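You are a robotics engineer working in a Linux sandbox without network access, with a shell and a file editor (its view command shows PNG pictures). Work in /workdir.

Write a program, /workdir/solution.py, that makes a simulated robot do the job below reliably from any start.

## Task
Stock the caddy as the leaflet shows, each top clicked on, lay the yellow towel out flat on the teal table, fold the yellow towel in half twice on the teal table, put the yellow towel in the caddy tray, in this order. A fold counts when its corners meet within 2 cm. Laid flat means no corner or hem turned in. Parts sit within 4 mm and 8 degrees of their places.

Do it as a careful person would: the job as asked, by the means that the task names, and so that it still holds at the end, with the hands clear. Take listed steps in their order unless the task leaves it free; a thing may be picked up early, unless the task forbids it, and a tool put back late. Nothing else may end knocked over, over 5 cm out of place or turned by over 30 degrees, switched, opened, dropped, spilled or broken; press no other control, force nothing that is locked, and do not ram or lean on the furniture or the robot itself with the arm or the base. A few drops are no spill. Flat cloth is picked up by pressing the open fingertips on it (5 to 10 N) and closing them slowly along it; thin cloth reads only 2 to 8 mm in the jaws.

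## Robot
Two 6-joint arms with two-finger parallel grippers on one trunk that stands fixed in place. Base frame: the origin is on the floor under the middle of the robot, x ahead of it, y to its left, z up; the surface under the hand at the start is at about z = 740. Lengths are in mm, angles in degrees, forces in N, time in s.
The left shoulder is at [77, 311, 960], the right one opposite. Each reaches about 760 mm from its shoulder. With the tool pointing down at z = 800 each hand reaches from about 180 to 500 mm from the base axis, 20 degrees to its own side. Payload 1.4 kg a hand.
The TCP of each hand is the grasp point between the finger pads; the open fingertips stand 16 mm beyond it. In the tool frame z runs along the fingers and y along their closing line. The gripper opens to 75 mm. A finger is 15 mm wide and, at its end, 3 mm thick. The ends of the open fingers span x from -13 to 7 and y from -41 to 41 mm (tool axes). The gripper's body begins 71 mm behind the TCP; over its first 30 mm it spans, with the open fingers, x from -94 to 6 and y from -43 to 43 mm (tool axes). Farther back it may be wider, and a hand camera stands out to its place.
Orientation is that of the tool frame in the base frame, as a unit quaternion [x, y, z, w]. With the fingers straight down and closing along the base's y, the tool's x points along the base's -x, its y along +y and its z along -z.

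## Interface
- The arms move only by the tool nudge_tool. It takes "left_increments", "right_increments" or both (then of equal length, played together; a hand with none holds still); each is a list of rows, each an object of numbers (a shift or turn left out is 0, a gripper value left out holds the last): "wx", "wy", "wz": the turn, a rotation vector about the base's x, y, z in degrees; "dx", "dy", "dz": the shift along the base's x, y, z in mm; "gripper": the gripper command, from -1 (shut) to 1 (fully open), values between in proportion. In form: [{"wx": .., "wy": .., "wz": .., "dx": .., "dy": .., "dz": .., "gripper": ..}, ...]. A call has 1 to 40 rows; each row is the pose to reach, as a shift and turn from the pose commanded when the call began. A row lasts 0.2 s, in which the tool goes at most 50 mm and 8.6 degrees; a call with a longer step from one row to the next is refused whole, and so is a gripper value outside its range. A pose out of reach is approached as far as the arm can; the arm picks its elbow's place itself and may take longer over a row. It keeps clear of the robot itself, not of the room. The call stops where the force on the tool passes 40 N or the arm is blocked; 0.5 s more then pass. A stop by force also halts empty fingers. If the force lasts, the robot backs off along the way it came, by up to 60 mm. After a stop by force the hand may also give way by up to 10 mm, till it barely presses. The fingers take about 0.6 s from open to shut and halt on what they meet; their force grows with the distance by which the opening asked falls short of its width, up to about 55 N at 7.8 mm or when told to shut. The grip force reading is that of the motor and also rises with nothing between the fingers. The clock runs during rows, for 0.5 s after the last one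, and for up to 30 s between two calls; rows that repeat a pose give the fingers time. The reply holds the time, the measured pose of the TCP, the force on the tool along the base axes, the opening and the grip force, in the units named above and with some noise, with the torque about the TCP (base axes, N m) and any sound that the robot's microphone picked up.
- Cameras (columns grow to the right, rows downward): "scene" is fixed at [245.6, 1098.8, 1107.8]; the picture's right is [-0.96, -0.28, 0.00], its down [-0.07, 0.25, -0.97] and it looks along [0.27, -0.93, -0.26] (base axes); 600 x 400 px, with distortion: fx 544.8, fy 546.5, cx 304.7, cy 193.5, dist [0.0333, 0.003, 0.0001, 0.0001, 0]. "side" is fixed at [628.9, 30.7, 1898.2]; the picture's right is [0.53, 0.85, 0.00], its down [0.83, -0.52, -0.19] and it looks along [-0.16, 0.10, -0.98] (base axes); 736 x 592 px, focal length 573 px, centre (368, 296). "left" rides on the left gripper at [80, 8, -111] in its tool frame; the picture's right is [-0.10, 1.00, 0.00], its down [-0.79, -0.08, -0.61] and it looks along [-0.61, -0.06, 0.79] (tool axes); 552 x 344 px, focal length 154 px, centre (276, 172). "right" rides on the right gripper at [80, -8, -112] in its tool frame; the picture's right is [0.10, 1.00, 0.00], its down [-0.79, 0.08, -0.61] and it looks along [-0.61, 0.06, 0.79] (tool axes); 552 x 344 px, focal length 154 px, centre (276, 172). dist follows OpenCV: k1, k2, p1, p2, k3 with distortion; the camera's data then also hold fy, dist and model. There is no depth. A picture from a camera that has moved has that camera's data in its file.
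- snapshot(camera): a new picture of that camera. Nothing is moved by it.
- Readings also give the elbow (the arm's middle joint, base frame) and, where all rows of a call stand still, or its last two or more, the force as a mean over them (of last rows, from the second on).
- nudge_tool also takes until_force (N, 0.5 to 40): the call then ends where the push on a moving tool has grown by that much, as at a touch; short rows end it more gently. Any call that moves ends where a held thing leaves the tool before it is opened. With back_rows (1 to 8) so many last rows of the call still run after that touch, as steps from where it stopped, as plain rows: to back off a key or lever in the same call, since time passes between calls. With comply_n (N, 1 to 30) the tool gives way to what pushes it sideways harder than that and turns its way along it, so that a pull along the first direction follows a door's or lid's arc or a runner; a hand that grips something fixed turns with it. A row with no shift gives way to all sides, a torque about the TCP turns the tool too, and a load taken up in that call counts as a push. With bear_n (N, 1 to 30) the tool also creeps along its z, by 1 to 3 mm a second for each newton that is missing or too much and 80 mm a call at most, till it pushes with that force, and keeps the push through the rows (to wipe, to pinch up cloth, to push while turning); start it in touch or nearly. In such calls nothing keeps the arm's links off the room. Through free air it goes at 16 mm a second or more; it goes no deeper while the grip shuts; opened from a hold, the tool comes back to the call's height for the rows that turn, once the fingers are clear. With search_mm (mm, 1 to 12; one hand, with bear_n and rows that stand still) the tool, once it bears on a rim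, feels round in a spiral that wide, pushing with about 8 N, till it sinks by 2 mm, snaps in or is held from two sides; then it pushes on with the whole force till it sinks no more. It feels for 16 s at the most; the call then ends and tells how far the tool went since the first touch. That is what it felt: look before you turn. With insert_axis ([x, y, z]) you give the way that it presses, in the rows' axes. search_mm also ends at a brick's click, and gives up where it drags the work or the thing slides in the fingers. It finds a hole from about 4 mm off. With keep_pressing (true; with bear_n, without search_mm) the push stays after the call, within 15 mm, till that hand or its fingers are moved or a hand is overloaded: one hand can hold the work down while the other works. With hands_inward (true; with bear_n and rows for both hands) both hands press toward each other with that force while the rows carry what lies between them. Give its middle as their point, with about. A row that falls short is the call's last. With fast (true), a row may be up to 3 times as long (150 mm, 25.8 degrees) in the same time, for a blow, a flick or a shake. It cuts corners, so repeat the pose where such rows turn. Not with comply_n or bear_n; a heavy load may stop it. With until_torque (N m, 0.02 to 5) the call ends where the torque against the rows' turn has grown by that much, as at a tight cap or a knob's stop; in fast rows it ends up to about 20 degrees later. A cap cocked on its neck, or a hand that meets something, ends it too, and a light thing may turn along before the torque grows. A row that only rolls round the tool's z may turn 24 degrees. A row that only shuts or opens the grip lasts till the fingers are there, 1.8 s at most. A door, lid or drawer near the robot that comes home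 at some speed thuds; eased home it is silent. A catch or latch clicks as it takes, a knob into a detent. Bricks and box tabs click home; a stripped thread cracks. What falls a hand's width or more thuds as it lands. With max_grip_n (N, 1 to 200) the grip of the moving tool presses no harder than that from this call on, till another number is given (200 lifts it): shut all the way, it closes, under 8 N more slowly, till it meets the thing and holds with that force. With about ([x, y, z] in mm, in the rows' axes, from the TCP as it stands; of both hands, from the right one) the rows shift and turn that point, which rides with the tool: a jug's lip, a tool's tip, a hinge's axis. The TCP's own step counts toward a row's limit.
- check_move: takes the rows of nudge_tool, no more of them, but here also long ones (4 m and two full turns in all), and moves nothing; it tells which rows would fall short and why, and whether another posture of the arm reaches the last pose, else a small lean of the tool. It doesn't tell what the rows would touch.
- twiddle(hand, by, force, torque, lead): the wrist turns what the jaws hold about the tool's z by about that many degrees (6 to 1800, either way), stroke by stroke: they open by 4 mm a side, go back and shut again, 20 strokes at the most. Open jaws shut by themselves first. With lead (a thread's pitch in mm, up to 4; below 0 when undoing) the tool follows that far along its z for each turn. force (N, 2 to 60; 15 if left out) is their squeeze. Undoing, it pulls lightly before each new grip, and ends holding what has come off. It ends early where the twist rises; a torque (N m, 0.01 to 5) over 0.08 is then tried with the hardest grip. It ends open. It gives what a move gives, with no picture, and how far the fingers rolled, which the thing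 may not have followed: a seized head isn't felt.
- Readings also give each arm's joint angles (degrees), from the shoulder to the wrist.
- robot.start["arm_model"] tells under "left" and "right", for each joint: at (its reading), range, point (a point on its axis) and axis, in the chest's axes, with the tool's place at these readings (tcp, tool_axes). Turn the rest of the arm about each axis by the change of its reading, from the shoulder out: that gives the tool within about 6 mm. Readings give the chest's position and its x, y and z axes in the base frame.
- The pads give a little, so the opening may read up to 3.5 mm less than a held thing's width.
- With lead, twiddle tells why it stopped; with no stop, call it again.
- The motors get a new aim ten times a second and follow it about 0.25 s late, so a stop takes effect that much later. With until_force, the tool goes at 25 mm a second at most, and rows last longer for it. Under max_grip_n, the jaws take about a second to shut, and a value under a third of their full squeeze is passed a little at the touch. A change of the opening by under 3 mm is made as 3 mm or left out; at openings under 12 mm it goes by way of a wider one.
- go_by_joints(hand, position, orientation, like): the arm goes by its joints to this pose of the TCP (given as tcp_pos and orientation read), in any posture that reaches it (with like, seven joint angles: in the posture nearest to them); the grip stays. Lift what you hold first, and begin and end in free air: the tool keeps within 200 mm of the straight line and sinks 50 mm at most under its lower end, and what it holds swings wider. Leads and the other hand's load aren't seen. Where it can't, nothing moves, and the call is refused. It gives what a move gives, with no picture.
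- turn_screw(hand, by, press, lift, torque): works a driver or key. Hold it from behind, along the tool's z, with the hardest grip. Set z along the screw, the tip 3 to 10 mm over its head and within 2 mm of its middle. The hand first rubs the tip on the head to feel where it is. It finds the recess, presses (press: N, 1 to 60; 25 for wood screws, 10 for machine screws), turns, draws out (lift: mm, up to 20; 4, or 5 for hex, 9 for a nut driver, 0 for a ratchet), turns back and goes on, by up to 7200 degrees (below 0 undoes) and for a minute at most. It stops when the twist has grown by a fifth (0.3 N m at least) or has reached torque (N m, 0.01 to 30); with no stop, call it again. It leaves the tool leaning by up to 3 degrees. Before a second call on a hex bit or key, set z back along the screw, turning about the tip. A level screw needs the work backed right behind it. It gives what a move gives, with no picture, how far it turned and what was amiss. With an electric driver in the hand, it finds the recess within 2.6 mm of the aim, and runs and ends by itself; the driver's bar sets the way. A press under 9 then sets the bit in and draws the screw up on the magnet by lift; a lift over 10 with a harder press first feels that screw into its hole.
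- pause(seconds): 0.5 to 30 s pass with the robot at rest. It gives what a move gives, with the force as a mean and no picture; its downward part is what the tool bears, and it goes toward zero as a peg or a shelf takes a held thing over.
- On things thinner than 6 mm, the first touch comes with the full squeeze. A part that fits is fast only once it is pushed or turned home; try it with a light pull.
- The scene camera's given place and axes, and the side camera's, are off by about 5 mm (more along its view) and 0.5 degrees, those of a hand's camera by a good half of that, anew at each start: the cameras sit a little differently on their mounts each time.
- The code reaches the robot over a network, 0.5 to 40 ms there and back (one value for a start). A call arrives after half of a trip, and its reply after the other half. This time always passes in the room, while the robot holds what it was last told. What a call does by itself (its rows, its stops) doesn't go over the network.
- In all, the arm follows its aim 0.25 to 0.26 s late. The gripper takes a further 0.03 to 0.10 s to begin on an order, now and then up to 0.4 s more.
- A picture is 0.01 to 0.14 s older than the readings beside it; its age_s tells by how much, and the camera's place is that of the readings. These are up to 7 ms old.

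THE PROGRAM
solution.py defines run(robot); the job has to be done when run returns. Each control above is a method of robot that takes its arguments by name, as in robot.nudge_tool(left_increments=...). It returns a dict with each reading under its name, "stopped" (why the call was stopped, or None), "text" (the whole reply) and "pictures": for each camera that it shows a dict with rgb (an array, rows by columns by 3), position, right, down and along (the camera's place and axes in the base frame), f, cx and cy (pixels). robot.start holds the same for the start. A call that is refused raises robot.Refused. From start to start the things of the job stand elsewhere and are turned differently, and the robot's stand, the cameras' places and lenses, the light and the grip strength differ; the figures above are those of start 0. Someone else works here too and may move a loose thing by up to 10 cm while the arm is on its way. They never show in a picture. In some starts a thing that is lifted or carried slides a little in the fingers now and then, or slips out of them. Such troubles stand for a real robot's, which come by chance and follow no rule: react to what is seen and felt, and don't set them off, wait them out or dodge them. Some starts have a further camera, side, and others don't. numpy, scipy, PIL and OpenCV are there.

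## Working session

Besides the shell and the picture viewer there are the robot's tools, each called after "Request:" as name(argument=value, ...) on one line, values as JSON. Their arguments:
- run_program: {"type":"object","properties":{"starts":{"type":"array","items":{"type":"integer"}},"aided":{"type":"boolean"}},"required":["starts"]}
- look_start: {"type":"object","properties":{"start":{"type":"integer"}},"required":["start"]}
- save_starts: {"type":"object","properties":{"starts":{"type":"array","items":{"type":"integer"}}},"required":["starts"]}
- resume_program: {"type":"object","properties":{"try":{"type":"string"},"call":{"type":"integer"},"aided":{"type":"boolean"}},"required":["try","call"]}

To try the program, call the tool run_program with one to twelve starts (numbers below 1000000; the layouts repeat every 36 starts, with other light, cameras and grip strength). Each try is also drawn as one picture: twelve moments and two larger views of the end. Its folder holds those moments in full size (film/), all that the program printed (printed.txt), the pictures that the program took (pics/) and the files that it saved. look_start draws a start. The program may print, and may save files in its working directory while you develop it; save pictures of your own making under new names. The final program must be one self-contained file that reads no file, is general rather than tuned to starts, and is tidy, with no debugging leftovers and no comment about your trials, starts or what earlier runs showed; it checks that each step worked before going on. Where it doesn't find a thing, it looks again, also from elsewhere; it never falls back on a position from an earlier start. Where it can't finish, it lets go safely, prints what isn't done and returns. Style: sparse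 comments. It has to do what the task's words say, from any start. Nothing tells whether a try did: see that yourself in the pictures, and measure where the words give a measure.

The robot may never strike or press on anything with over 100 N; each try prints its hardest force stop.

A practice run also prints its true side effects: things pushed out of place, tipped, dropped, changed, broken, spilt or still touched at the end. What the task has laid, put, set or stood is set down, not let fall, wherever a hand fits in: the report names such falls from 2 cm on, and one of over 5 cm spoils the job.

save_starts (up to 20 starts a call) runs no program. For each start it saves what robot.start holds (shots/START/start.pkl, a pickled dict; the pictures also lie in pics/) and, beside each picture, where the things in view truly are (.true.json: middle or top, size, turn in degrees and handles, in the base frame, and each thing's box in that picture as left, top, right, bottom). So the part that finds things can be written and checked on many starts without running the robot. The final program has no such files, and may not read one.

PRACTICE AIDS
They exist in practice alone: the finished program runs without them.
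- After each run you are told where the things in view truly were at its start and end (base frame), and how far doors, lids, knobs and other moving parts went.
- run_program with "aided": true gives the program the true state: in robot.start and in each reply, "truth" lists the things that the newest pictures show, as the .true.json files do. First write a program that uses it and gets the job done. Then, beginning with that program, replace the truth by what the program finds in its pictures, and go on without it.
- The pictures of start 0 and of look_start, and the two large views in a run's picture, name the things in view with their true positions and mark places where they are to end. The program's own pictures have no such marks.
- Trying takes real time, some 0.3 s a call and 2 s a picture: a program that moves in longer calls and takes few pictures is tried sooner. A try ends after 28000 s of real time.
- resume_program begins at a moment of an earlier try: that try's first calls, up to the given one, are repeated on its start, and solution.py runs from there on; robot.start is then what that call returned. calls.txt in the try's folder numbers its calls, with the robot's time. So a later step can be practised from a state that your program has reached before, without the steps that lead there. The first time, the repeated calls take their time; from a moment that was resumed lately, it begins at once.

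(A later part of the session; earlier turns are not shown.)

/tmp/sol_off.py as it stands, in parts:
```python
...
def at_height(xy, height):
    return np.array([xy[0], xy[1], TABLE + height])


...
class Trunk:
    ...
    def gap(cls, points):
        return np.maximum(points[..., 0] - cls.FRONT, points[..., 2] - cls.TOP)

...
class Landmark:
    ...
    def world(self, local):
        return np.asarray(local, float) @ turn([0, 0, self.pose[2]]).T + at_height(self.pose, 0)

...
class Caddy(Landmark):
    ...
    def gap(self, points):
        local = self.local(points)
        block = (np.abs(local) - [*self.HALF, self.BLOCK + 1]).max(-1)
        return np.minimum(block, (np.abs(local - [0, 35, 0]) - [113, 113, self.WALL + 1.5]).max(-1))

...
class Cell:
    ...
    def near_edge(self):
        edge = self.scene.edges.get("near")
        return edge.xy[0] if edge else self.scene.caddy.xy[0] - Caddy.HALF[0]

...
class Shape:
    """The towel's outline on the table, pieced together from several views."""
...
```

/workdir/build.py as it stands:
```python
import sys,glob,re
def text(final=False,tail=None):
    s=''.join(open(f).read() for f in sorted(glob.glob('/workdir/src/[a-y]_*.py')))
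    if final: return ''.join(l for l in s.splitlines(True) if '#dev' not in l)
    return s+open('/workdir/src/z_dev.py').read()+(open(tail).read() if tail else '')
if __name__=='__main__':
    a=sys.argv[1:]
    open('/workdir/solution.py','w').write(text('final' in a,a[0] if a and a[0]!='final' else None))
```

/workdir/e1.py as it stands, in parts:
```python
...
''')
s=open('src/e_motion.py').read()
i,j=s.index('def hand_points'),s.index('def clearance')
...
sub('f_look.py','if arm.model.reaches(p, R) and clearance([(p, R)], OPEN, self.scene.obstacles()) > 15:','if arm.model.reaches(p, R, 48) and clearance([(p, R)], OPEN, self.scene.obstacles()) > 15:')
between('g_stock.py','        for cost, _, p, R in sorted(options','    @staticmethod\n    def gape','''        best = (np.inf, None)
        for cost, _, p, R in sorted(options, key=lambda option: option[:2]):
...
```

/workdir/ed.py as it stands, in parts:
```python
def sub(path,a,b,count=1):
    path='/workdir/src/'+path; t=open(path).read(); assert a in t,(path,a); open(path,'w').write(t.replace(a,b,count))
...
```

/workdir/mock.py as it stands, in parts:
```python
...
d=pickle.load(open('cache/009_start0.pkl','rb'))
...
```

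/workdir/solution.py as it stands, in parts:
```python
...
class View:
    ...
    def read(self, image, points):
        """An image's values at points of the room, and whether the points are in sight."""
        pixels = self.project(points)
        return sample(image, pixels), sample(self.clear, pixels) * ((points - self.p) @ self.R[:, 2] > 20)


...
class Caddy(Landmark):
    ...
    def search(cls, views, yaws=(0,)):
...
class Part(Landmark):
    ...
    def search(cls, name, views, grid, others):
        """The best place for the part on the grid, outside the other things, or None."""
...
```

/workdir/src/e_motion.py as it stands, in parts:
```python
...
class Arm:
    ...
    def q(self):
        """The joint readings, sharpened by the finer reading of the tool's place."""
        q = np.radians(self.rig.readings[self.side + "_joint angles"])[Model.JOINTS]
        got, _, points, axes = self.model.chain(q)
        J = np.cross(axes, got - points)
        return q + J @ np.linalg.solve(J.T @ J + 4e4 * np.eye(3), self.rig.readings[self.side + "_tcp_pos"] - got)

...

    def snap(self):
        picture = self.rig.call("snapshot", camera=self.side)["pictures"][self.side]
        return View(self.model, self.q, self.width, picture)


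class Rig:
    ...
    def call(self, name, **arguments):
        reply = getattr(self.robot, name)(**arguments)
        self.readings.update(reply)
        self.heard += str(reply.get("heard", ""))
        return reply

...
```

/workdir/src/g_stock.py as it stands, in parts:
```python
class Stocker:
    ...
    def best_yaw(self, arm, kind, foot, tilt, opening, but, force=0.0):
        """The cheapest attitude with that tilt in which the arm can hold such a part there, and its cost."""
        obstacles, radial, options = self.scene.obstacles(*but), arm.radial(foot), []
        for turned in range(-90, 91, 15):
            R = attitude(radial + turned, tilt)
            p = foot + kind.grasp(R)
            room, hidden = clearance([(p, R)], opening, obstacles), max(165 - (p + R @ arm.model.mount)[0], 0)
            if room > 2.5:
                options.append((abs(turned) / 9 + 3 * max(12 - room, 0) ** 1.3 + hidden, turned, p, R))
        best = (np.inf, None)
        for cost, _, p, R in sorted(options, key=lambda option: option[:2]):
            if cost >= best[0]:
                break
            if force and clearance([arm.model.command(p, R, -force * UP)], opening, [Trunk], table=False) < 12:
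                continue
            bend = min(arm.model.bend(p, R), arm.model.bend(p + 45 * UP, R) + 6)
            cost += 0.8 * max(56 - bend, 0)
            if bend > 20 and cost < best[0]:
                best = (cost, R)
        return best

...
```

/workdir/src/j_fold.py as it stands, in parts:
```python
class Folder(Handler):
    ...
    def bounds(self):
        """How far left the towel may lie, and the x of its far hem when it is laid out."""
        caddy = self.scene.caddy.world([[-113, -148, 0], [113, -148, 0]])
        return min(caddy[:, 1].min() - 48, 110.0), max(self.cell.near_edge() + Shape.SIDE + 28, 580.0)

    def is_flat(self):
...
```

```bash
cd /workdir; cat src/b_view.py src/d_parts.py
```

```text
def finger(side, opening):
    """The corners of a finger in the tool frame."""
    corners = [(5, 0, 17), (-8, 0, 17), (5, 3, 17), (-8, 3, 17), (5, 8, -11), (-22, 0, -4), (-40, 0, -24),
               (5, 25, -52), (5, 25, -69), (5, 0, -69), (-60, 0, -69), (5, 5, -85)]
    return (np.array(corners, float) + [0, opening / 2, 0]) * [1, side, 1]


HAND = np.array([(x, y, z) for x, z in ((5, -57), (5, -90), (-20, -125), (-90, -125), (-90, -71))
                 for y in (-45, 45)], float)


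def sample(image, pixels):
    flat = np.asarray(pixels, np.float32).reshape(-1, 2) - 0.5
    padded = np.r_[flat, np.zeros((-len(flat) % 1024 + 1024, 2), np.float32)].reshape(-1, 1024, 2)
    values = cv2.remap(image, padded, None, cv2.INTER_LINEAR, borderMode=cv2.BORDER_CONSTANT)
    return values.reshape((-1,) + image.shape[2:])[:len(flat)].reshape(pixels.shape[:-1] + image.shape[2:])


def blur(image, sigma):
    return cv2.GaussianBlur(np.asarray(image, np.float32), (0, 0), sigma)


def disc(radius):
    size = 2 * int(round(radius)) + 1
    return cv2.getStructuringElement(cv2.MORPH_ELLIPSE, (size, size))


def mean_under(image, kernel):
    return cv2.filter2D(np.float32(image), -1, np.float32(kernel / kernel.sum()), borderType=cv2.BORDER_CONSTANT)


def paint(mask, pixels, value, grow=0):
    hull = cv2.convexHull(np.clip(pixels, -2000, 2000).round().astype(np.int32))
    cv2.fillConvexPoly(mask, hull, value)
    if grow:
        cv2.polylines(mask, [hull], True, value, 2 * grow)


def find_edges(image, at, normals, span, weights=None):
    """The strongest colour step across each point (toward the given colour, if any), and its size."""
    steps = np.arange(-span - 1.5, span + 1.6, 0.5)
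    profile = sample(image, at[:, None] + steps[:, None] * normals[:, None])
    jump, steps = profile[:, 4:] - profile[:, :-4], steps[2:-2]
    size = norm(jump, axis=2) / np.sqrt(3) if weights is None else jump @ weights
    best = np.argmax(size * np.exp(-0.25 * (steps / span) ** 2), axis=1)
    inner, rows = np.clip(best, 1, len(steps) - 2), np.arange(len(at))
    before, peak, after = (size[rows, inner + k] for k in (-1, 0, 1))
    offset = steps[inner] + 0.25 * np.clip((before - after) / np.minimum(before - 2 * peak + after, -1e-6), -2, 2)
    return at + offset[:, None] * normals, np.where(best == inner, peak, 0)


class Trunk:
    """The slab that carries the robot's shoulders."""

    FRONT, TOP, SIDE = 152.0, 885.0, 400.0

    @classmethod
    def gap(cls, points):
        return np.maximum(points[..., 0] - cls.FRONT, points[..., 2] - cls.TOP)

    @classmethod
    def hides(cls, eye, rays):
        x, y = (eye[k] + rays[..., k] * (cls.TOP - eye[2]) / np.minimum(rays[..., 2], -1e-3) for k in (0, 1))
        return (eye[2] > cls.TOP) & (x < cls.FRONT + 3) & (x > -200) & (np.abs(y) < cls.SIDE)


class View:
    """A picture of a hand camera, with its pose and the edges that were matched in it."""

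    TEAL = np.array([-0.31, -0.02])
    # Ranges of red, blue and lightness.
    SHADES = {"teal": ((-9, -0.16), (-0.15, 0.2), (-1.2, 9)), "wood": ((0.15, 0.6), (-0.7, -0.2), (-9, 9)),
              "yellow": ((-0.1, 0.45), (-9, -0.65), (-9, 9)), "cream": ((-0.14, 0.18), (-0.65, -0.22), (0.15, 9)),
              "white": ((-0.12, 0.15), (-0.2, 0.1), (-0.05, 9)), "grey": ((-0.12, 0.2), (-0.15, 0.1), (-9, -0.05)),
              "green": ((-9, -0.1), (-9, -0.16), (-9, 9)), "purple": ((0.05, 9), (0.3, 9), (-9, 9)),
              "black": ((-0.15, 0.2), (-0.2, 0.15), (-9, 0.3)), "navy": ((-0.15, 0.35), (0.15, 0.9), (-9, 0)),
              "orange": ((0.55, 9), (-9, -0.2), (-9, 9))}

    def __init__(self, model, q, opening, picture):
        self.model, self.q, self.opening = model, q, opening
        self.focal, self.centre = picture["f"], np.array([picture["cx"], picture["cy"]])
        self.rgb = picture["rgb"].astype(np.float32)
        self.play, self.marks = np.zeros(6), []
        self.place()
        self.mask_hand()
        self.classify()

    def place(self):
        p, R, self.slope = self.model.camera(self.q)
        self.p, self.R = p + self.play[:3], turn(self.play[3:]) @ R
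        joints = self.slope[:, :6] * self.model.PLAY
        self.slack = joints @ joints.T + np.diag([0.3] * 3 + [5e-4] * 3) ** 2

    def forget(self):
        self.rgb = self.clear = self.red = self.blue = self.light = self.teal = self.wood = None

    def pixels(self, seen):
        return self.centre + self.focal * seen[..., :2] / np.maximum(seen[..., 2:], 1)

    def project(self, points):
        return self.pixels((points - self.p) @ self.R)

    def project_tool(self, points):
        shift, axes = self.model.eye()
        return self.pixels((points - shift) @ axes)

    def rays(self, pixels):
        return (pixels - self.centre) / self.focal @ self.R[:, :2].T + self.R[:, 2]

    def tool(self):
        shift, axes = self.model.eye()
        R = self.R @ axes.T
        return self.p - R @ shift, R

    def gradient(self, points, normals):
        """How far each point's image moves along its normal per mm that the point moves."""
        seen = (points - self.p) @ self.R
        across = np.c_[normals, -(normals * seen[:, :2]).sum(1) / seen[:, 2]]
        return self.focal / seen[:, 2:] * across @ self.R.T

    def mask_hand(self):
        mask = np.zeros(self.rgb.shape[:2], np.uint8)
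        mask[3:-3, 3:-3] = 1
        for corners in (finger(-1, self.opening), finger(1, self.opening), HAND):
            paint(mask, self.project_tool(corners), 0, 10 if self.model.fingers is None else 2)
        rays = self.rays(np.dstack(np.meshgrid(np.arange(mask.shape[1]), np.arange(mask.shape[0]))))
        self.clear = (mask * ~Trunk.hides(self.p, rays)).astype(np.float32)

    def without(self, clouds):
        """The same view, blind where these convex things are."""
        view = copy.copy(self)
        view.clear = self.clear.copy()
        for cloud in clouds:
            if ((cloud - self.p) @ self.R[:, 2]).min() > 10:
                paint(view.clear, self.project(cloud), 0, 1)
        return view

    def classify(self):
        """Colours as log ratios to green, with the cast taken out by the table's own colour."""
        logs = np.log(blur(self.rgb, 0.7) + 4)
        red, blue, light = logs[..., 0] - logs[..., 1], logs[..., 2] - logs[..., 1], logs[..., 1]
        table = (red < -0.15) & (np.abs(blue) < 0.2) & (light > 3.8) & (self.clear > 0)
        cast, level = np.zeros(2), np.log(110)
        if table.sum() > 2000:
            cast, level = [np.median(red[table]), np.median(blue[table])] - self.TEAL, np.percentile(light[table], 70)
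        self.red, self.blue, self.light = red - np.float32(cast[0]), blue - np.float32(cast[1]), light - np.float32(level)
        self.teal, self.wood = self.shade("teal"), self.shade("wood")

    def shade(self, name):
        inside = np.ones(self.red.shape, bool)
        for channel, (low, high) in zip((self.red, self.blue, self.light), self.SHADES[name]):
            inside &= (channel > low) & (channel < high)
        if name == "black":
            inside |= self.light < -1.2
        return inside.astype(np.float32)

    def cloth(self):
        return np.float32((self.red > -0.12) & (self.blue < -0.3) & (self.red < -0.08 - 0.4 * self.blue))

    def sees(self, points):
        return (sample(self.clear, self.project(points)) > 0.9) & ((points - self.p) @ self.R[:, 2] > 20)

    def across(self, points, tangents):
        at = self.project(points)
        along = unit(self.project(points + 0.5 * tangents) - at)
        return at, np.c_[-along[:, 1], along[:, 0]]

    def read(self, image, points):
        """An image's values at points of the room, and whether the points are in sight."""
        pixels = self.project(points)
        return sample(image, pixels), sample(self.clear, pixels) * ((points - self.p) @ self.R[:, 2] > 20)


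class Grid:
    """A patch of the table, rows along x and columns along y."""

    def __init__(self, low, high, step):
        self.low, self.step = np.array(low, float), step
        x, y = (np.arange(a, b, step) for a, b in zip(low, high))
        self.xy = np.stack(np.meshgrid(x, y, indexing="ij"), axis=-1).astype(np.float32)

    def points(self, height):
        return np.dstack([self.xy, np.full(self.xy.shape[:2], TABLE + height, np.float32)])

    def average(self, views, pick, height, doubt=0.2, radius=0.0):
        """The mean of what the views show on a level plane (or on the sides of cylinders with that radius),
        and how much of it they see."""
        points, total, weight = self.points(height), 0.0, 0.0
        for view in views:
            offset = view.p - points
            normals = unit(offset * [1, 1, 0]) if radius else UP
            values, seen = view.read(pick(view), points + radius * normals)
            facing = np.clip((unit(offset - radius * normals) * normals).sum(2), 0, 1)
            seen = (seen * (300 / norm(offset, axis=2)) ** 2 * facing).astype(np.float32)
            total, weight = total + values * (seen if values.ndim == 2 else seen[..., None]), weight + seen
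        share = weight + doubt + 1e-6
        return total / (share if total.ndim == 2 else share[..., None]), weight / share

    def best(self, score):
        cell = np.unravel_index(np.argmax(score), score.shape)
        return self.xy[cell].astype(float), float(score[cell])

    def patch(self, radius):
        reach = self.step * np.ceil(radius / self.step)
        return Grid((-reach, -reach), (reach + self.step / 2, reach + self.step / 2), self.step).xy

    def cells(self, xy):
        return ((np.asarray(xy) - self.low) / self.step)[..., ::-1]


def fit_fingers(views):
    """Finds the open fingers in the mean of the views: the fingertips' middle in the camera's frame."""
    view, image = views[0], np.mean([view.rgb for view in views], axis=0)
    inner = np.array([(-8.8, 0.8, 14.5), (-22.8, 0.8, -4.5), (-40.8, 0.8, -24.5)], float)
    outer = np.array([(4.2, 3.8, 14.5), (4.2, 8.6, -11.5), (4.2, 24.3, -48.5)], float)
    points, tangents = [], []
    for side in (-1, 1):
        for edge, way in ((inner, 1), (outer, -1)):
            edge = (edge + [0, view.opening / 2, 0]) * [1, side, 1]
            for a, b in zip(edge, edge[1:]):
                points.append(line(a, b, 10, 0.1))
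                tangents.append(np.tile(unit(b - a) * side * way, (10, 1)))
    shift, axes = view.model.eye()
    points, tangents = (np.vstack(points) - shift) @ axes, np.vstack(tangents) @ axes
    along = unit(view.pixels(points + tangents) - view.pixels(points))
    normals, moved = np.c_[-along[:, 1], along[:, 0]], np.zeros(3)
    for span in (14, 10, 6, 4, 3, 2, 2):
        seen = points + moved
        at = view.pixels(seen)
        found, size = find_edges(image, at, normals, span, np.array([0, 0.5, 0.5]))
        miss = ((found - at) * normals).sum(1)
        J = view.focal / seen[:, 2:] * np.c_[normals, -(normals * seen[:, :2]).sum(1) / seen[:, 2]]
        weight = (size > 5) / (1 + (miss / (0.4 * span)) ** 2)
        moved = moved + np.linalg.solve(J.T @ (J * weight[:, None]) + 0.02 * np.eye(3), J.T @ (weight * miss))
    if np.mean((size > 5) & (np.abs(miss) < 1)) > 0.6:
        view.model.fingers = (np.zeros(3) - shift) @ axes + moved


class Kind:
    """A turned part: its convex pieces as (radius, height) profiles, the shade, radius and height of its top,
    the shade and height of its side, how high over its foot the fingertips end, and where between them it sits."""

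    def __init__(self, pieces, top, side, tips, depth):
        self.top, self.side, self.tips, self.depth = top, side, tips, depth
        self.radius = max(r for piece in pieces for r, _ in piece)
        self.height = max(z for piece in pieces for _, z in piece)
        self.clouds = [rings(piece) for piece in pieces]

    def grasp(self, R):
        """The TCP's place, counted from the foot, for a tool in this attitude."""
        lowest = min((R @ [x, 0, TIP])[2] for x in (-8, 5))
        return np.r_[-(R @ [-1, 0, self.depth])[:2], self.tips - lowest]


KINDS = {
    "bottle": Kind([[(19.9, 0), (19.9, 70), (17, 76.5), (9, 81.5)], [(8, 81.5), (8, 97.3)]],
                   ("white", 17, 80), ("navy", 38), 38, 0),
    "tin": Kind([[(25.6, 0), (25.6, 38.5), (24.8, 39.7)]], ("cream", 23, 39), ("green", 10), 21, 6),
    "applicator": Kind([[(24, 0), (24, 25), (23, 28.3)], [(6.5, 28.3), (6.5, 38)]], ("grey", 22, 29), ("orange", 10), 17, 10),
    "cap": Kind([[(11.3, 0), (11.3, 17.5), (10.3, 19.2)]], ("purple", 11, 16), ("purple", 10), 3, 8),
    "lid": Kind([[(29.3, 0), (29.3, 11), (28.5, 12.2)]], ("green", 29, 11), ("green", 7), 2, 11),
    "grip": Kind([[(12.7, 0), (14.6, 21), (14.6, 24.5), (12.5, 26.6)]], ("black", 14, 20), ("black", 13), 9, 4),
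}


def silhouette(view, kind, origin, axes):
    """Points of a part's outline, their outward normals in the picture and their weights."""
    clouds = [cloud @ axes.T + origin for cloud in kind.clouds]
    hulls = []
    for cloud in clouds:
        pixels = view.project(cloud)
        order = cv2.convexHull(np.float32(pixels), returnPoints=False).ravel()
        along = np.roll(pixels[order], -1, 0) - pixels[order]
        hulls.append((cloud[order], pixels[order], unit(np.c_[along[:, 1], -along[:, 0]]), norm(along, axis=1)))
    pieces = []
    for hull in hulls:
        corners, _, normals, lengths = hull
        counts = np.clip(lengths / 2.5, 1, 15).astype(int)
        edge = np.repeat(np.arange(len(counts)), counts)
        share = np.concatenate([(np.arange(count) + 0.5) / count for count in counts])
        points = corners[edge] + share[:, None] * (np.roll(corners, -1, 0) - corners)[edge]
        outside = view.sees(points)
        for other in hulls:
            if other is not hull:
                outside &= ((view.project(points)[:, None] - other[1]) * other[2]).sum(2).max(1) > 1
        pieces.append((points[outside], normals[edge][outside], np.minimum(lengths / counts / 2.5, 1)[edge][outside]))
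    return [np.concatenate(column) for column in zip(*pieces)]


def match_outline(view, points, normals, trust, span):
    found, size = find_edges(view.rgb, view.project(points), normals, span)
    good = (size > 6) & (sample(view.clear, found + 2 * normals) > 0.9)
    return points, normals, found, trust * good


class Part(Landmark):
    """A part that stands upright, with its foot at a height over the table."""

    def __init__(self, name, xy, foot=0.0):
        super().__init__(xy)
        self.name, self.kind, self.foot = name, KINDS[name], foot

    @property
    def origin(self):
        return at_height(self.pose, self.foot)

    def clouds(self):
        return [cloud + self.origin for cloud in self.kind.clouds]

    def outline(self, view):
        outline = silhouette(view, self.kind, self.origin, np.eye(3))
        shown = outline[0][:, 2] > TABLE + Caddy.BLOCK + 1 if self.foot else slice(None)
        return [column[shown] for column in outline]

    def match(self, view, span):
        points, normals, trust = self.outline(view)
        distance = norm(self.origin - view.p)
        return match_outline(view, points, normals, trust * np.clip((480 - distance) / 300, 0, 0.6), span)

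    def refine(self, views, spans=(4, 3, 2, 2)):
        """Fits the place to the outline in the views; returns the share of the outline that is matched."""
        for span in spans:
            H, g, hits, count = 0.02 * np.eye(2), np.zeros(2), 0, 0
            for view in views:
                match = match_outline(view, *self.outline(view), span)
                miss, weight, gradient, _ = equations(view, *match, 0.35 * span)
                J = gradient[:, :2]
                H, g = H + J.T @ (J * weight[:, None]), g + J.T @ (weight * miss)
                hits, count = np.add((hits, count), support(view, match))
            self.pose[:2] -= np.linalg.solve(H, g)
        self.first = self.pose.copy()
        return hits / max(count, 15)

    def gap(self, points):
        offset = points - self.origin
        return np.maximum(norm(offset[..., :2], axis=-1) - self.kind.radius, offset[..., 2] - self.kind.height)

    @classmethod
    def search(cls, name, views, grid, others):
        """The best place for the part on the grid, outside the other things, or None."""
        kind, distance = KINDS[name], norm(grid.patch(60), axis=2)
        shade, radius, height = kind.top
        top = grid.average(views, lambda view: view.shade(shade), height, 0.05)[0]
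        side = grid.average(views, lambda view: view.shade(kind.side[0]), kind.side[1], 0.05, kind.radius)[0]
        teal = grid.average(views, lambda view: view.teal, 0, 0.05)[0]
        score = (mean_under(top, distance < radius - 1) * (0.5 + mean_under(side, distance < 6))
                 - mean_under(top, (distance > radius + 4) & (distance < radius + 12)) / (1 + (shade != kind.side[0]))
                 - mean_under(teal, distance < kind.radius - 3))
        score *= np.minimum(4 * mean_under(teal, (distance > kind.radius + 4) & (distance < kind.radius + 25)), 1)
        score[np.min([norm(grid.xy - view.model.base[:2], axis=2) for view in views], axis=0) > 760] = 0
        for other in others:
            score[other.gap(grid.points(0)) < kind.radius - 6] = 0
        found = []
        while len(found) < 3 and score.max() > 0.45:
            xy, best = grid.best(score)
            near = sorted(views, key=lambda view: norm(view.p - at_height(xy, 0)))[:8]
            tries = [cls(name, xy + shift) for shift in ((0, 0), (-6, 0), (6, 0), (0, -6), (0, 6))]
            matched, part = max(((part.refine(near), part) for part in tries), key=lambda item: item[0])
            found.append((best * matched * (matched > 0.4), part))
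            part.score = (round(best, 2), round(matched, 2), round(grid.best(np.where(norm(grid.xy - xy, axis=2) < 35, 0, score))[1], 2))  #dev
            part.rival = grid.best(np.where(norm(grid.xy - xy, axis=2) < 35, 0, score))[0]  #dev
            score[(norm(grid.xy - xy, axis=2) < 25) | (score < found[-1][0])] = 0
        best, part = max(found, key=lambda item: item[0], default=(0, None))
        return part if best > 0.28 else None


class Held:
    """A part in the jaws, with its pose in the tool frame and its looks there."""

    def __init__(self, part, view):
        self.name, self.kind, (p, R) = part.name, part.kind, view.tool()
        self.origin, self.axes = (part.origin - p) @ R, R.T.copy()
        self.looks = np.log(blur(view.rgb, 0.7) + 8)

    def pose(self, tool):
        return tool[0] + tool[1] @ self.origin, tool[1] @ self.axes

    def cover(self, view, mask, value, grow=0):
        for cloud in self.kind.clouds:
            paint(mask, view.project_tool(cloud @ self.axes.T + self.origin), value, grow)

    def has_slid(self, view):
        mask, looks, costs = np.zeros_like(view.clear), np.log(blur(view.rgb, 0.7) + 8), []
        self.cover(view, mask, 1)
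        rows, columns = np.nonzero(mask * cv2.erode(view.clear, np.ones((13, 1))))
        for shift in range(-12, 13):
            change = looks[np.clip(rows + shift, 0, len(looks) - 1), columns] - self.looks[rows, columns]
            costs.append(np.minimum(norm(change - np.median(change, axis=0), axis=1), 0.5).mean())
        return min(costs[11:14]) - min(costs) > 0.02 or min(costs) > 0.4

    def fit(self, view, moved):
        """Fits a slide and a turn in the jaws to the outline; returns the share of it that is matched, and the pose."""
        tool, firmness = view.tool(), np.diag(np.array([2.0, 0.6, 8.0, np.radians(3)]) ** -2)
        slide = np.column_stack([np.cross([0, 1, 0], self.axes[:, 2]), [0, 1, 0], self.axes[:, 2]])
        for span in (4, 3, 3, 2, 2, 2):
            swing = turn([0, moved[3], 0])
            origin, axes = swing @ self.origin + slide @ moved[:3], swing @ self.axes
            match = match_outline(view, *silhouette(view, self.kind, tool[0] + tool[1] @ origin, tool[1] @ axes), span)
            miss, weight, gradient, _ = equations(view, *match, 0.35 * span)
            J = np.c_[gradient @ tool[1] @ slide, (gradient * np.cross(tool[1][:, 1], match[0] - tool[0])).sum(1)]
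            moved = moved - np.linalg.solve(J.T @ (J * weight[:, None]) + firmness, J.T @ (weight * miss) + firmness @ moved)
        hits, count = support(view, match)
        return hits / max(count, 10) - 0.005 * moved @ firmness @ moved, origin, axes, moved

    def follow(self, view):
        """Keeps the pose up to date. Returns False where the part has slid and its outline isn't found."""
        if not self.has_slid(view):
            return True
        fits = [self.fit(view, np.array([x, 0, z, 0.0])) for z in (0, -4, -8, -12) for x in (0, -4, 4)]
        matched, self.origin, self.axes, moved = max(fits, key=lambda fit: fit[0])
        note("SLID", self.name, matched, moved * [1, 1, 1, 57.3])  #dev
        self.looks = np.log(blur(view.rgb, 0.7) + 8)
        return matched > 0.55


class Heap:
    """The room that the towel takes up."""

    def __init__(self, outline, height=45.0):
        self.corners = cv2.convexHull(np.float32(outline))[:, 0].astype(float)
        along = unit(np.roll(self.corners, -1, 0) - self.corners)
        self.normals, self.height = np.c_[along[:, 1], -along[:, 0]], height

    def gap(self, points):
        beside = (points[..., :2] @ self.normals.T - (self.corners * self.normals).sum(1)).max(-1)
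        return np.maximum(beside, points[..., 2] - TABLE - np.clip(3 - 0.4 * beside, 3, self.height))

    @classmethod
    def search(cls, views):
        grid = Grid((120, -800), (900, 700), 5)
        yellow, seen = grid.average(views, lambda view: view.shade("yellow"), 12, 0.02)
        count, labels, stats, _ = cv2.connectedComponentsWithStats(np.uint8((yellow > 0.5 * seen) & (seen > 0.3)))
        if count < 2 or stats[1:, 4].max() < 200:
            return None
        return cls(grid.xy[labels == 1 + np.argmax(stats[1:, 4])])


class Leaflet(Landmark):
    """The leaflet's stand, a tent of card; its place is the middle of its front edge."""

    WIDTH, DEPTH, HEIGHT = 420.0, 193.0, 265.0

    def gap(self, points):
        x, y, z = np.moveaxis(self.local(points), -1, 0)
        across, rise = unit(np.array([self.HEIGHT, self.DEPTH / 2]))
        return np.maximum((np.abs(x - self.DEPTH / 2) - self.DEPTH / 2) * across + z * rise, np.abs(y) - self.WIDTH / 2)

    @classmethod
    def search(cls, views):
        grid = Grid((300, -400), (950, 900), 5)
        white, teal = (grid.average(views, lambda view: view.shade(name), 0, 0.05)[0] for name in ("white", "teal"))
        patch, found = grid.patch(280), []
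        for yaw in range(-40, 41, 2):
            x, beyond = patch @ heading(yaw), np.abs(patch @ heading(yaw + 90)) - cls.WIDTH / 2
            score = (mean_under(white - teal, (x > 0) & (x < 30) & (beyond < 0))
                     + mean_under(teal - white, (x < 0) & (x > -25) & (beyond < 0))
                     + 0.3 * mean_under(teal - white, (x > 0) & (x < 60) & (beyond > 0) & (beyond < 25)))
            found.append((*grid.best(score), yaw))
        xy, score, yaw = max(found, key=lambda item: item[1])
        return cls(xy, np.radians(yaw)) if score > 0.6 else None
```

```bash
cd /workdir; cat layout.txt | head -40; python3 - <<'E'
from ed import *
sub('g_stock.py',"cost += 0.8 * max(56 - bend, 0)","cost += 0.5 * max(52 - bend, 0)")
sub('e_motion.py','''    def snap(self):
''','''    def snap(self):
        if self.q[2] < np.radians(50):
            self.rig.call("pause", seconds=1.5)
''')
sub('j_fold.py','''        caddy = self.scene.caddy.world([[-113, -148, 0], [113, -148, 0]])
        return min(caddy[:, 1].min() - 48, 110.0), max(self.cell.near_edge() + Shape.SIDE + 28, 580.0)
''','''        far = max(self.cell.near_edge() + Shape.SIDE + 24, 570.0)
        limit = min(self.scene.caddy.world([[-113, -148, 0], [113, -148, 0]])[:, 1].min() - 45, 110.0)
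        while self.scene.leaflet and self.scene.leaflet.gap(at_height((far - 20, limit), 0)) < 75:
            limit -= 5
        return limit, far
''')
E
cat sheet2.py
```

```text
0 ['scene', 'right', 'left', 'side'] L [264.5, 458.0, 963.1] R [345.6, -190.1, 963.7] [-0.2, -0.0, 960.0]
     wax tin [382.0, 108.0, 760.0] [52.0, 52.0, 40.0] 0.0 0 
     wax applicator [652.0, 172.0, 759.0] [48.0, 48.0, 38.0] -18.0 0 
     polish bottle [520.0, 111.0, 789.0] [40.0, 40.0, 98.0] -108.0 0 
     wax tin lid [603.0, -18.0, 746.0] [59.0, 59.0, 13.0] 128.0 0 
     polish cap [366.0, -45.0, 750.0] [23.0, 23.0, 20.0] -174.0 0 
     applicator grip [449.0, 77.0, 754.0] [30.0, 30.0, 28.0] 172.0 0 
     yellow towel [484.0, -262.0, 760.0] None None  0.36
     teal table [591.0, 0.0, 740.0] [1390.0, 676.0] -90.0  
     caddy tray [420.0, 340.0, 748.0] [206.0, 206.0] -90.0  
     waxing caddy [420.0, 305.0, 755.0] [296.0, 226.0, 30.0] -90.0 0 
1 ['scene', 'right', 'left', 'side'] L [319.9, 92.2, 964.7] R [309.5, -129.1, 965.6] [0.0, 0.1, 959.8]
     wax tin [453.0, -47.0, 760.0] [52.0, 52.0, 40.0] 180.0 0 
     wax applicator [251.0, 84.0, 759.0] [48.0, 48.0, 38.0] 173.0 0 
     polish bottle [398.0, 85.0, 789.0] [40.0, 40.0, 98.0] -176.0 0 
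     wax tin lid [370.0, -4.0, 746.0] [59.0, 59.0, 13.0] 10.0 0 
     polish cap [296.0, 28.0, 750.0] [23.0, 23.0, 20.0] 14.0 0 
     applicator grip [491.0, 131.0, 754.0] [30.0, 30.0, 28.0] -27.0 0 
     yellow towel [350.0, -308.0, 762.0] None None  0.29
     teal table [491.0, 0.0, 740.0] [1390.0, 676.0] -90.0  
     caddy tray [320.0, 340.0, 748.0] [206.0, 206.0] -90.0  
     waxing caddy [320.0, 305.0, 755.0] [296.0, 226.0, 30.0] -90.0 0 
2 ['scene', 'right', 'left', 'side'] L [274.7, 5.3, 966.8] R [306.4, -247.0, 993.7] [-0.1, 0.1, 960.1]
     wax tin [636.0, -157.0, 760.0] [52.0, 52.0, 40.0] -37.0 0 
     wax applicator [383.0, -191.0, 759.0] [48.0, 48.0, 38.0] 64.0 0 
     polish bottle [556.0, 4.0, 789.0] [40.0, 40.0, 98.0] -73.0 0 
     wax tin lid [475.0, -114.0, 746.0] [59.0, 59.0, 13.0] 28.0 0 
     polish cap [345.0, -83.0, 750.0] [23.0, 23.0, 20.0] -77.0 0 
     applicator grip [573.0, -86.0, 754.0] [30.0, 30.0, 28.0] -3.0 0 
     yellow towel [450.0, -425.0, 761.0] None None  0.34
     teal table [541.0, -150.0, 740.0] [1390.0, 676.0] -90.0  
     caddy tray [370.0, 190.0, 748.0] [206.0, 206.0] -90.0  
     waxing caddy [370.0, 155.0, 755.0] [296.0, 226.0, 30.0] -90.0 0 
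3 ['scene', 'right', 'left', 'side'] L [344.2, 191.1, 963.9] R [308.5, -127.6, 964.0] [0.2, -0.0, 959.9]
     wax tin [300.0, 143.0, 760.0] [52.0, 52.0, 40.0] 19.0 0 
     wax applicator [495.0, 80.0, 759.0] [48.0, 48.0, 38.0] -177.0 0 
     polish bottle [265.0, 5.0, 789.0] [40.0, 40.0, 98.0] -171.0 0 
     wax tin lid [420.0, 87.0, 746.0] [59.0, 59.0, 13.0] -86.0 0 
     polish cap [367.0, 1.0, 750.0] [23.0, 23.0, 20.0] 164.0 0 
     applicator grip [199.0, 134.0, 754.0] [30.0, 30.0, 28.0] 93.0 0 
import sys,glob,cv2,plot,os,numpy as np
# usage: sheet2.py pattern cols scale runs...
pat,cols,scale=sys.argv[1],int(sys.argv[2]),float(sys.argv[3]); ims=[]
for run in sys.argv[4:]:
    fs=sorted(f for p in pat.split(',') for f in glob.glob(f'runs/{run}/[0-9][0-9][0-9][0-9]_{p}.png'))
    keep=[f for f,g in zip(fs,fs[1:]+[None]) if not(g and f[-9:]=='shape.png'==g[-9:] and int(os.path.basename(g)[:4])-int(os.path.basename(f)[:4])<5)]
    row=[]
    for f in keep[:cols] if len(sys.argv)>5 else keep:
        im=cv2.resize(cv2.imread(f),None,fx=scale,fy=scale,interpolation=cv2.INTER_AREA)
        cv2.putText(im,run.split('start')[1]+':'+os.path.basename(f)[1:-4],(3,12),0,.42,(255,255,255)); row.append(im)
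    if row: ims+=row+[np.zeros_like(row[0])]*(-len(row)%cols)
cv2.imwrite('v/a.png',plot.tile(ims,cols))
```

```bash
cd /workdir; python3 build.py; python3 - <<'E'
import re
t=open('layout.txt').read()
for blk in re.split(r'\n(?=\d)',t):
    n=blk.split()[0]; c=re.search(r'waxing caddy \[([-\d.]+), ([-\d.]+)',blk); w=re.search(r'yellow towel \[([-\d.]+), ([-\d.]+)',blk)
    print(n,c.groups(),w.groups(),end=' | ')
E
python3 -c "
import ast;ast.parse(open('/workdir/solution.py').read())"; timeout 500 python3 mock.py 2>&1 | tail -5
```

```text
0 ('420.0', '305.0') ('484.0', '-262.0') | 1 ('320.0', '305.0') ('350.0', '-308.0') | 2 ('370.0', '155.0') ('450.0', '-425.0') | 3 ('320.0', '355.0') ('334.0', '-258.0') | 4 ('470.0', '305.0') ('506.0', '-260.0') | 5 ('370.0', '355.0') ('450.0', '-236.0') | 6 ('370.0', '255.0') ('368.0', '-283.0') | 7 ('370.0', '355.0') ('475.0', '-224.0') | 8 ('420.0', '305.0') ('407.0', '-285.0') | 9 ('370.0', '255.0') ('455.0', '-324.0') | 10 ('370.0', '355.0') ('469.0', '-229.0') | 11 ('370.0', '305.0') ('365.0', '-273.0') | 12 ('370.0', '205.0') ('386.0', '-383.0') | 13 ('320.0', '205.0') ('349.0', '-399.0') | 14 ('420.0', '305.0') ('429.0', '-271.0') | 15 ('320.0', '155.0') ('350.0', '-427.0') | 16 ('320.0', '255.0') ('318.0', '-357.0') | 17 ('370.0', '205.0') ('395.0', '-421.0') | 18 ('420.0', '405.0') ('474.0', '-172.0') | 19 ('420.0', '305.0') ('413.0', '-294.0') | 20 ('320.0', '405.0') ('371.0', '-170.0') | 21 ('420.0', '305.0') ('394.0', '-241.0') | 22 ('420.0', '155.0') ('380.0', '-392.0') | 23 ('320.0', '305.0') ('363.0', '-288.0') | 24 ('420.0', '305.0') ('487.0', '-283.0') | 25 ('370.0', '305.0') ('410.0', '-303.0') | 26 ('420.0', '305.0') ('513.0', '-270.0') | 27 ('470.0', '355.0') ('555.0', '-204.0') | 28 ('470.0', '355.0') ('548.0',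 '-212.0') | 29 ('420.0', '305.0') ('458.0', '-290.0') | 30 ('320.0', '305.0') ('356.0', '-255.0') | 31 ('320.0', '255.0') ('323.0', '-349.0') | 32 ('420.0', '255.0') ('445.0', '-342.0') | 33 ('420.0', '205.0') ('387.0', '-390.0') | 34 ('370.0', '355.0') ('411.0', '-215.0') | 35 ('420.0', '355.0') ('523.0', '-221.0') |     ~~~~~~~~~~~~~^^^^^^^^^^^^^^^^^^^^^^
  File "/tmp/sol_off.py", line 1087, in call
    reply = getattr(self.robot, name)(**arguments)
            ~~~~~~~^^^^^^^^^^^^^^^^^^
AttributeError: 'Mock' object has no attribute 'pause'
```

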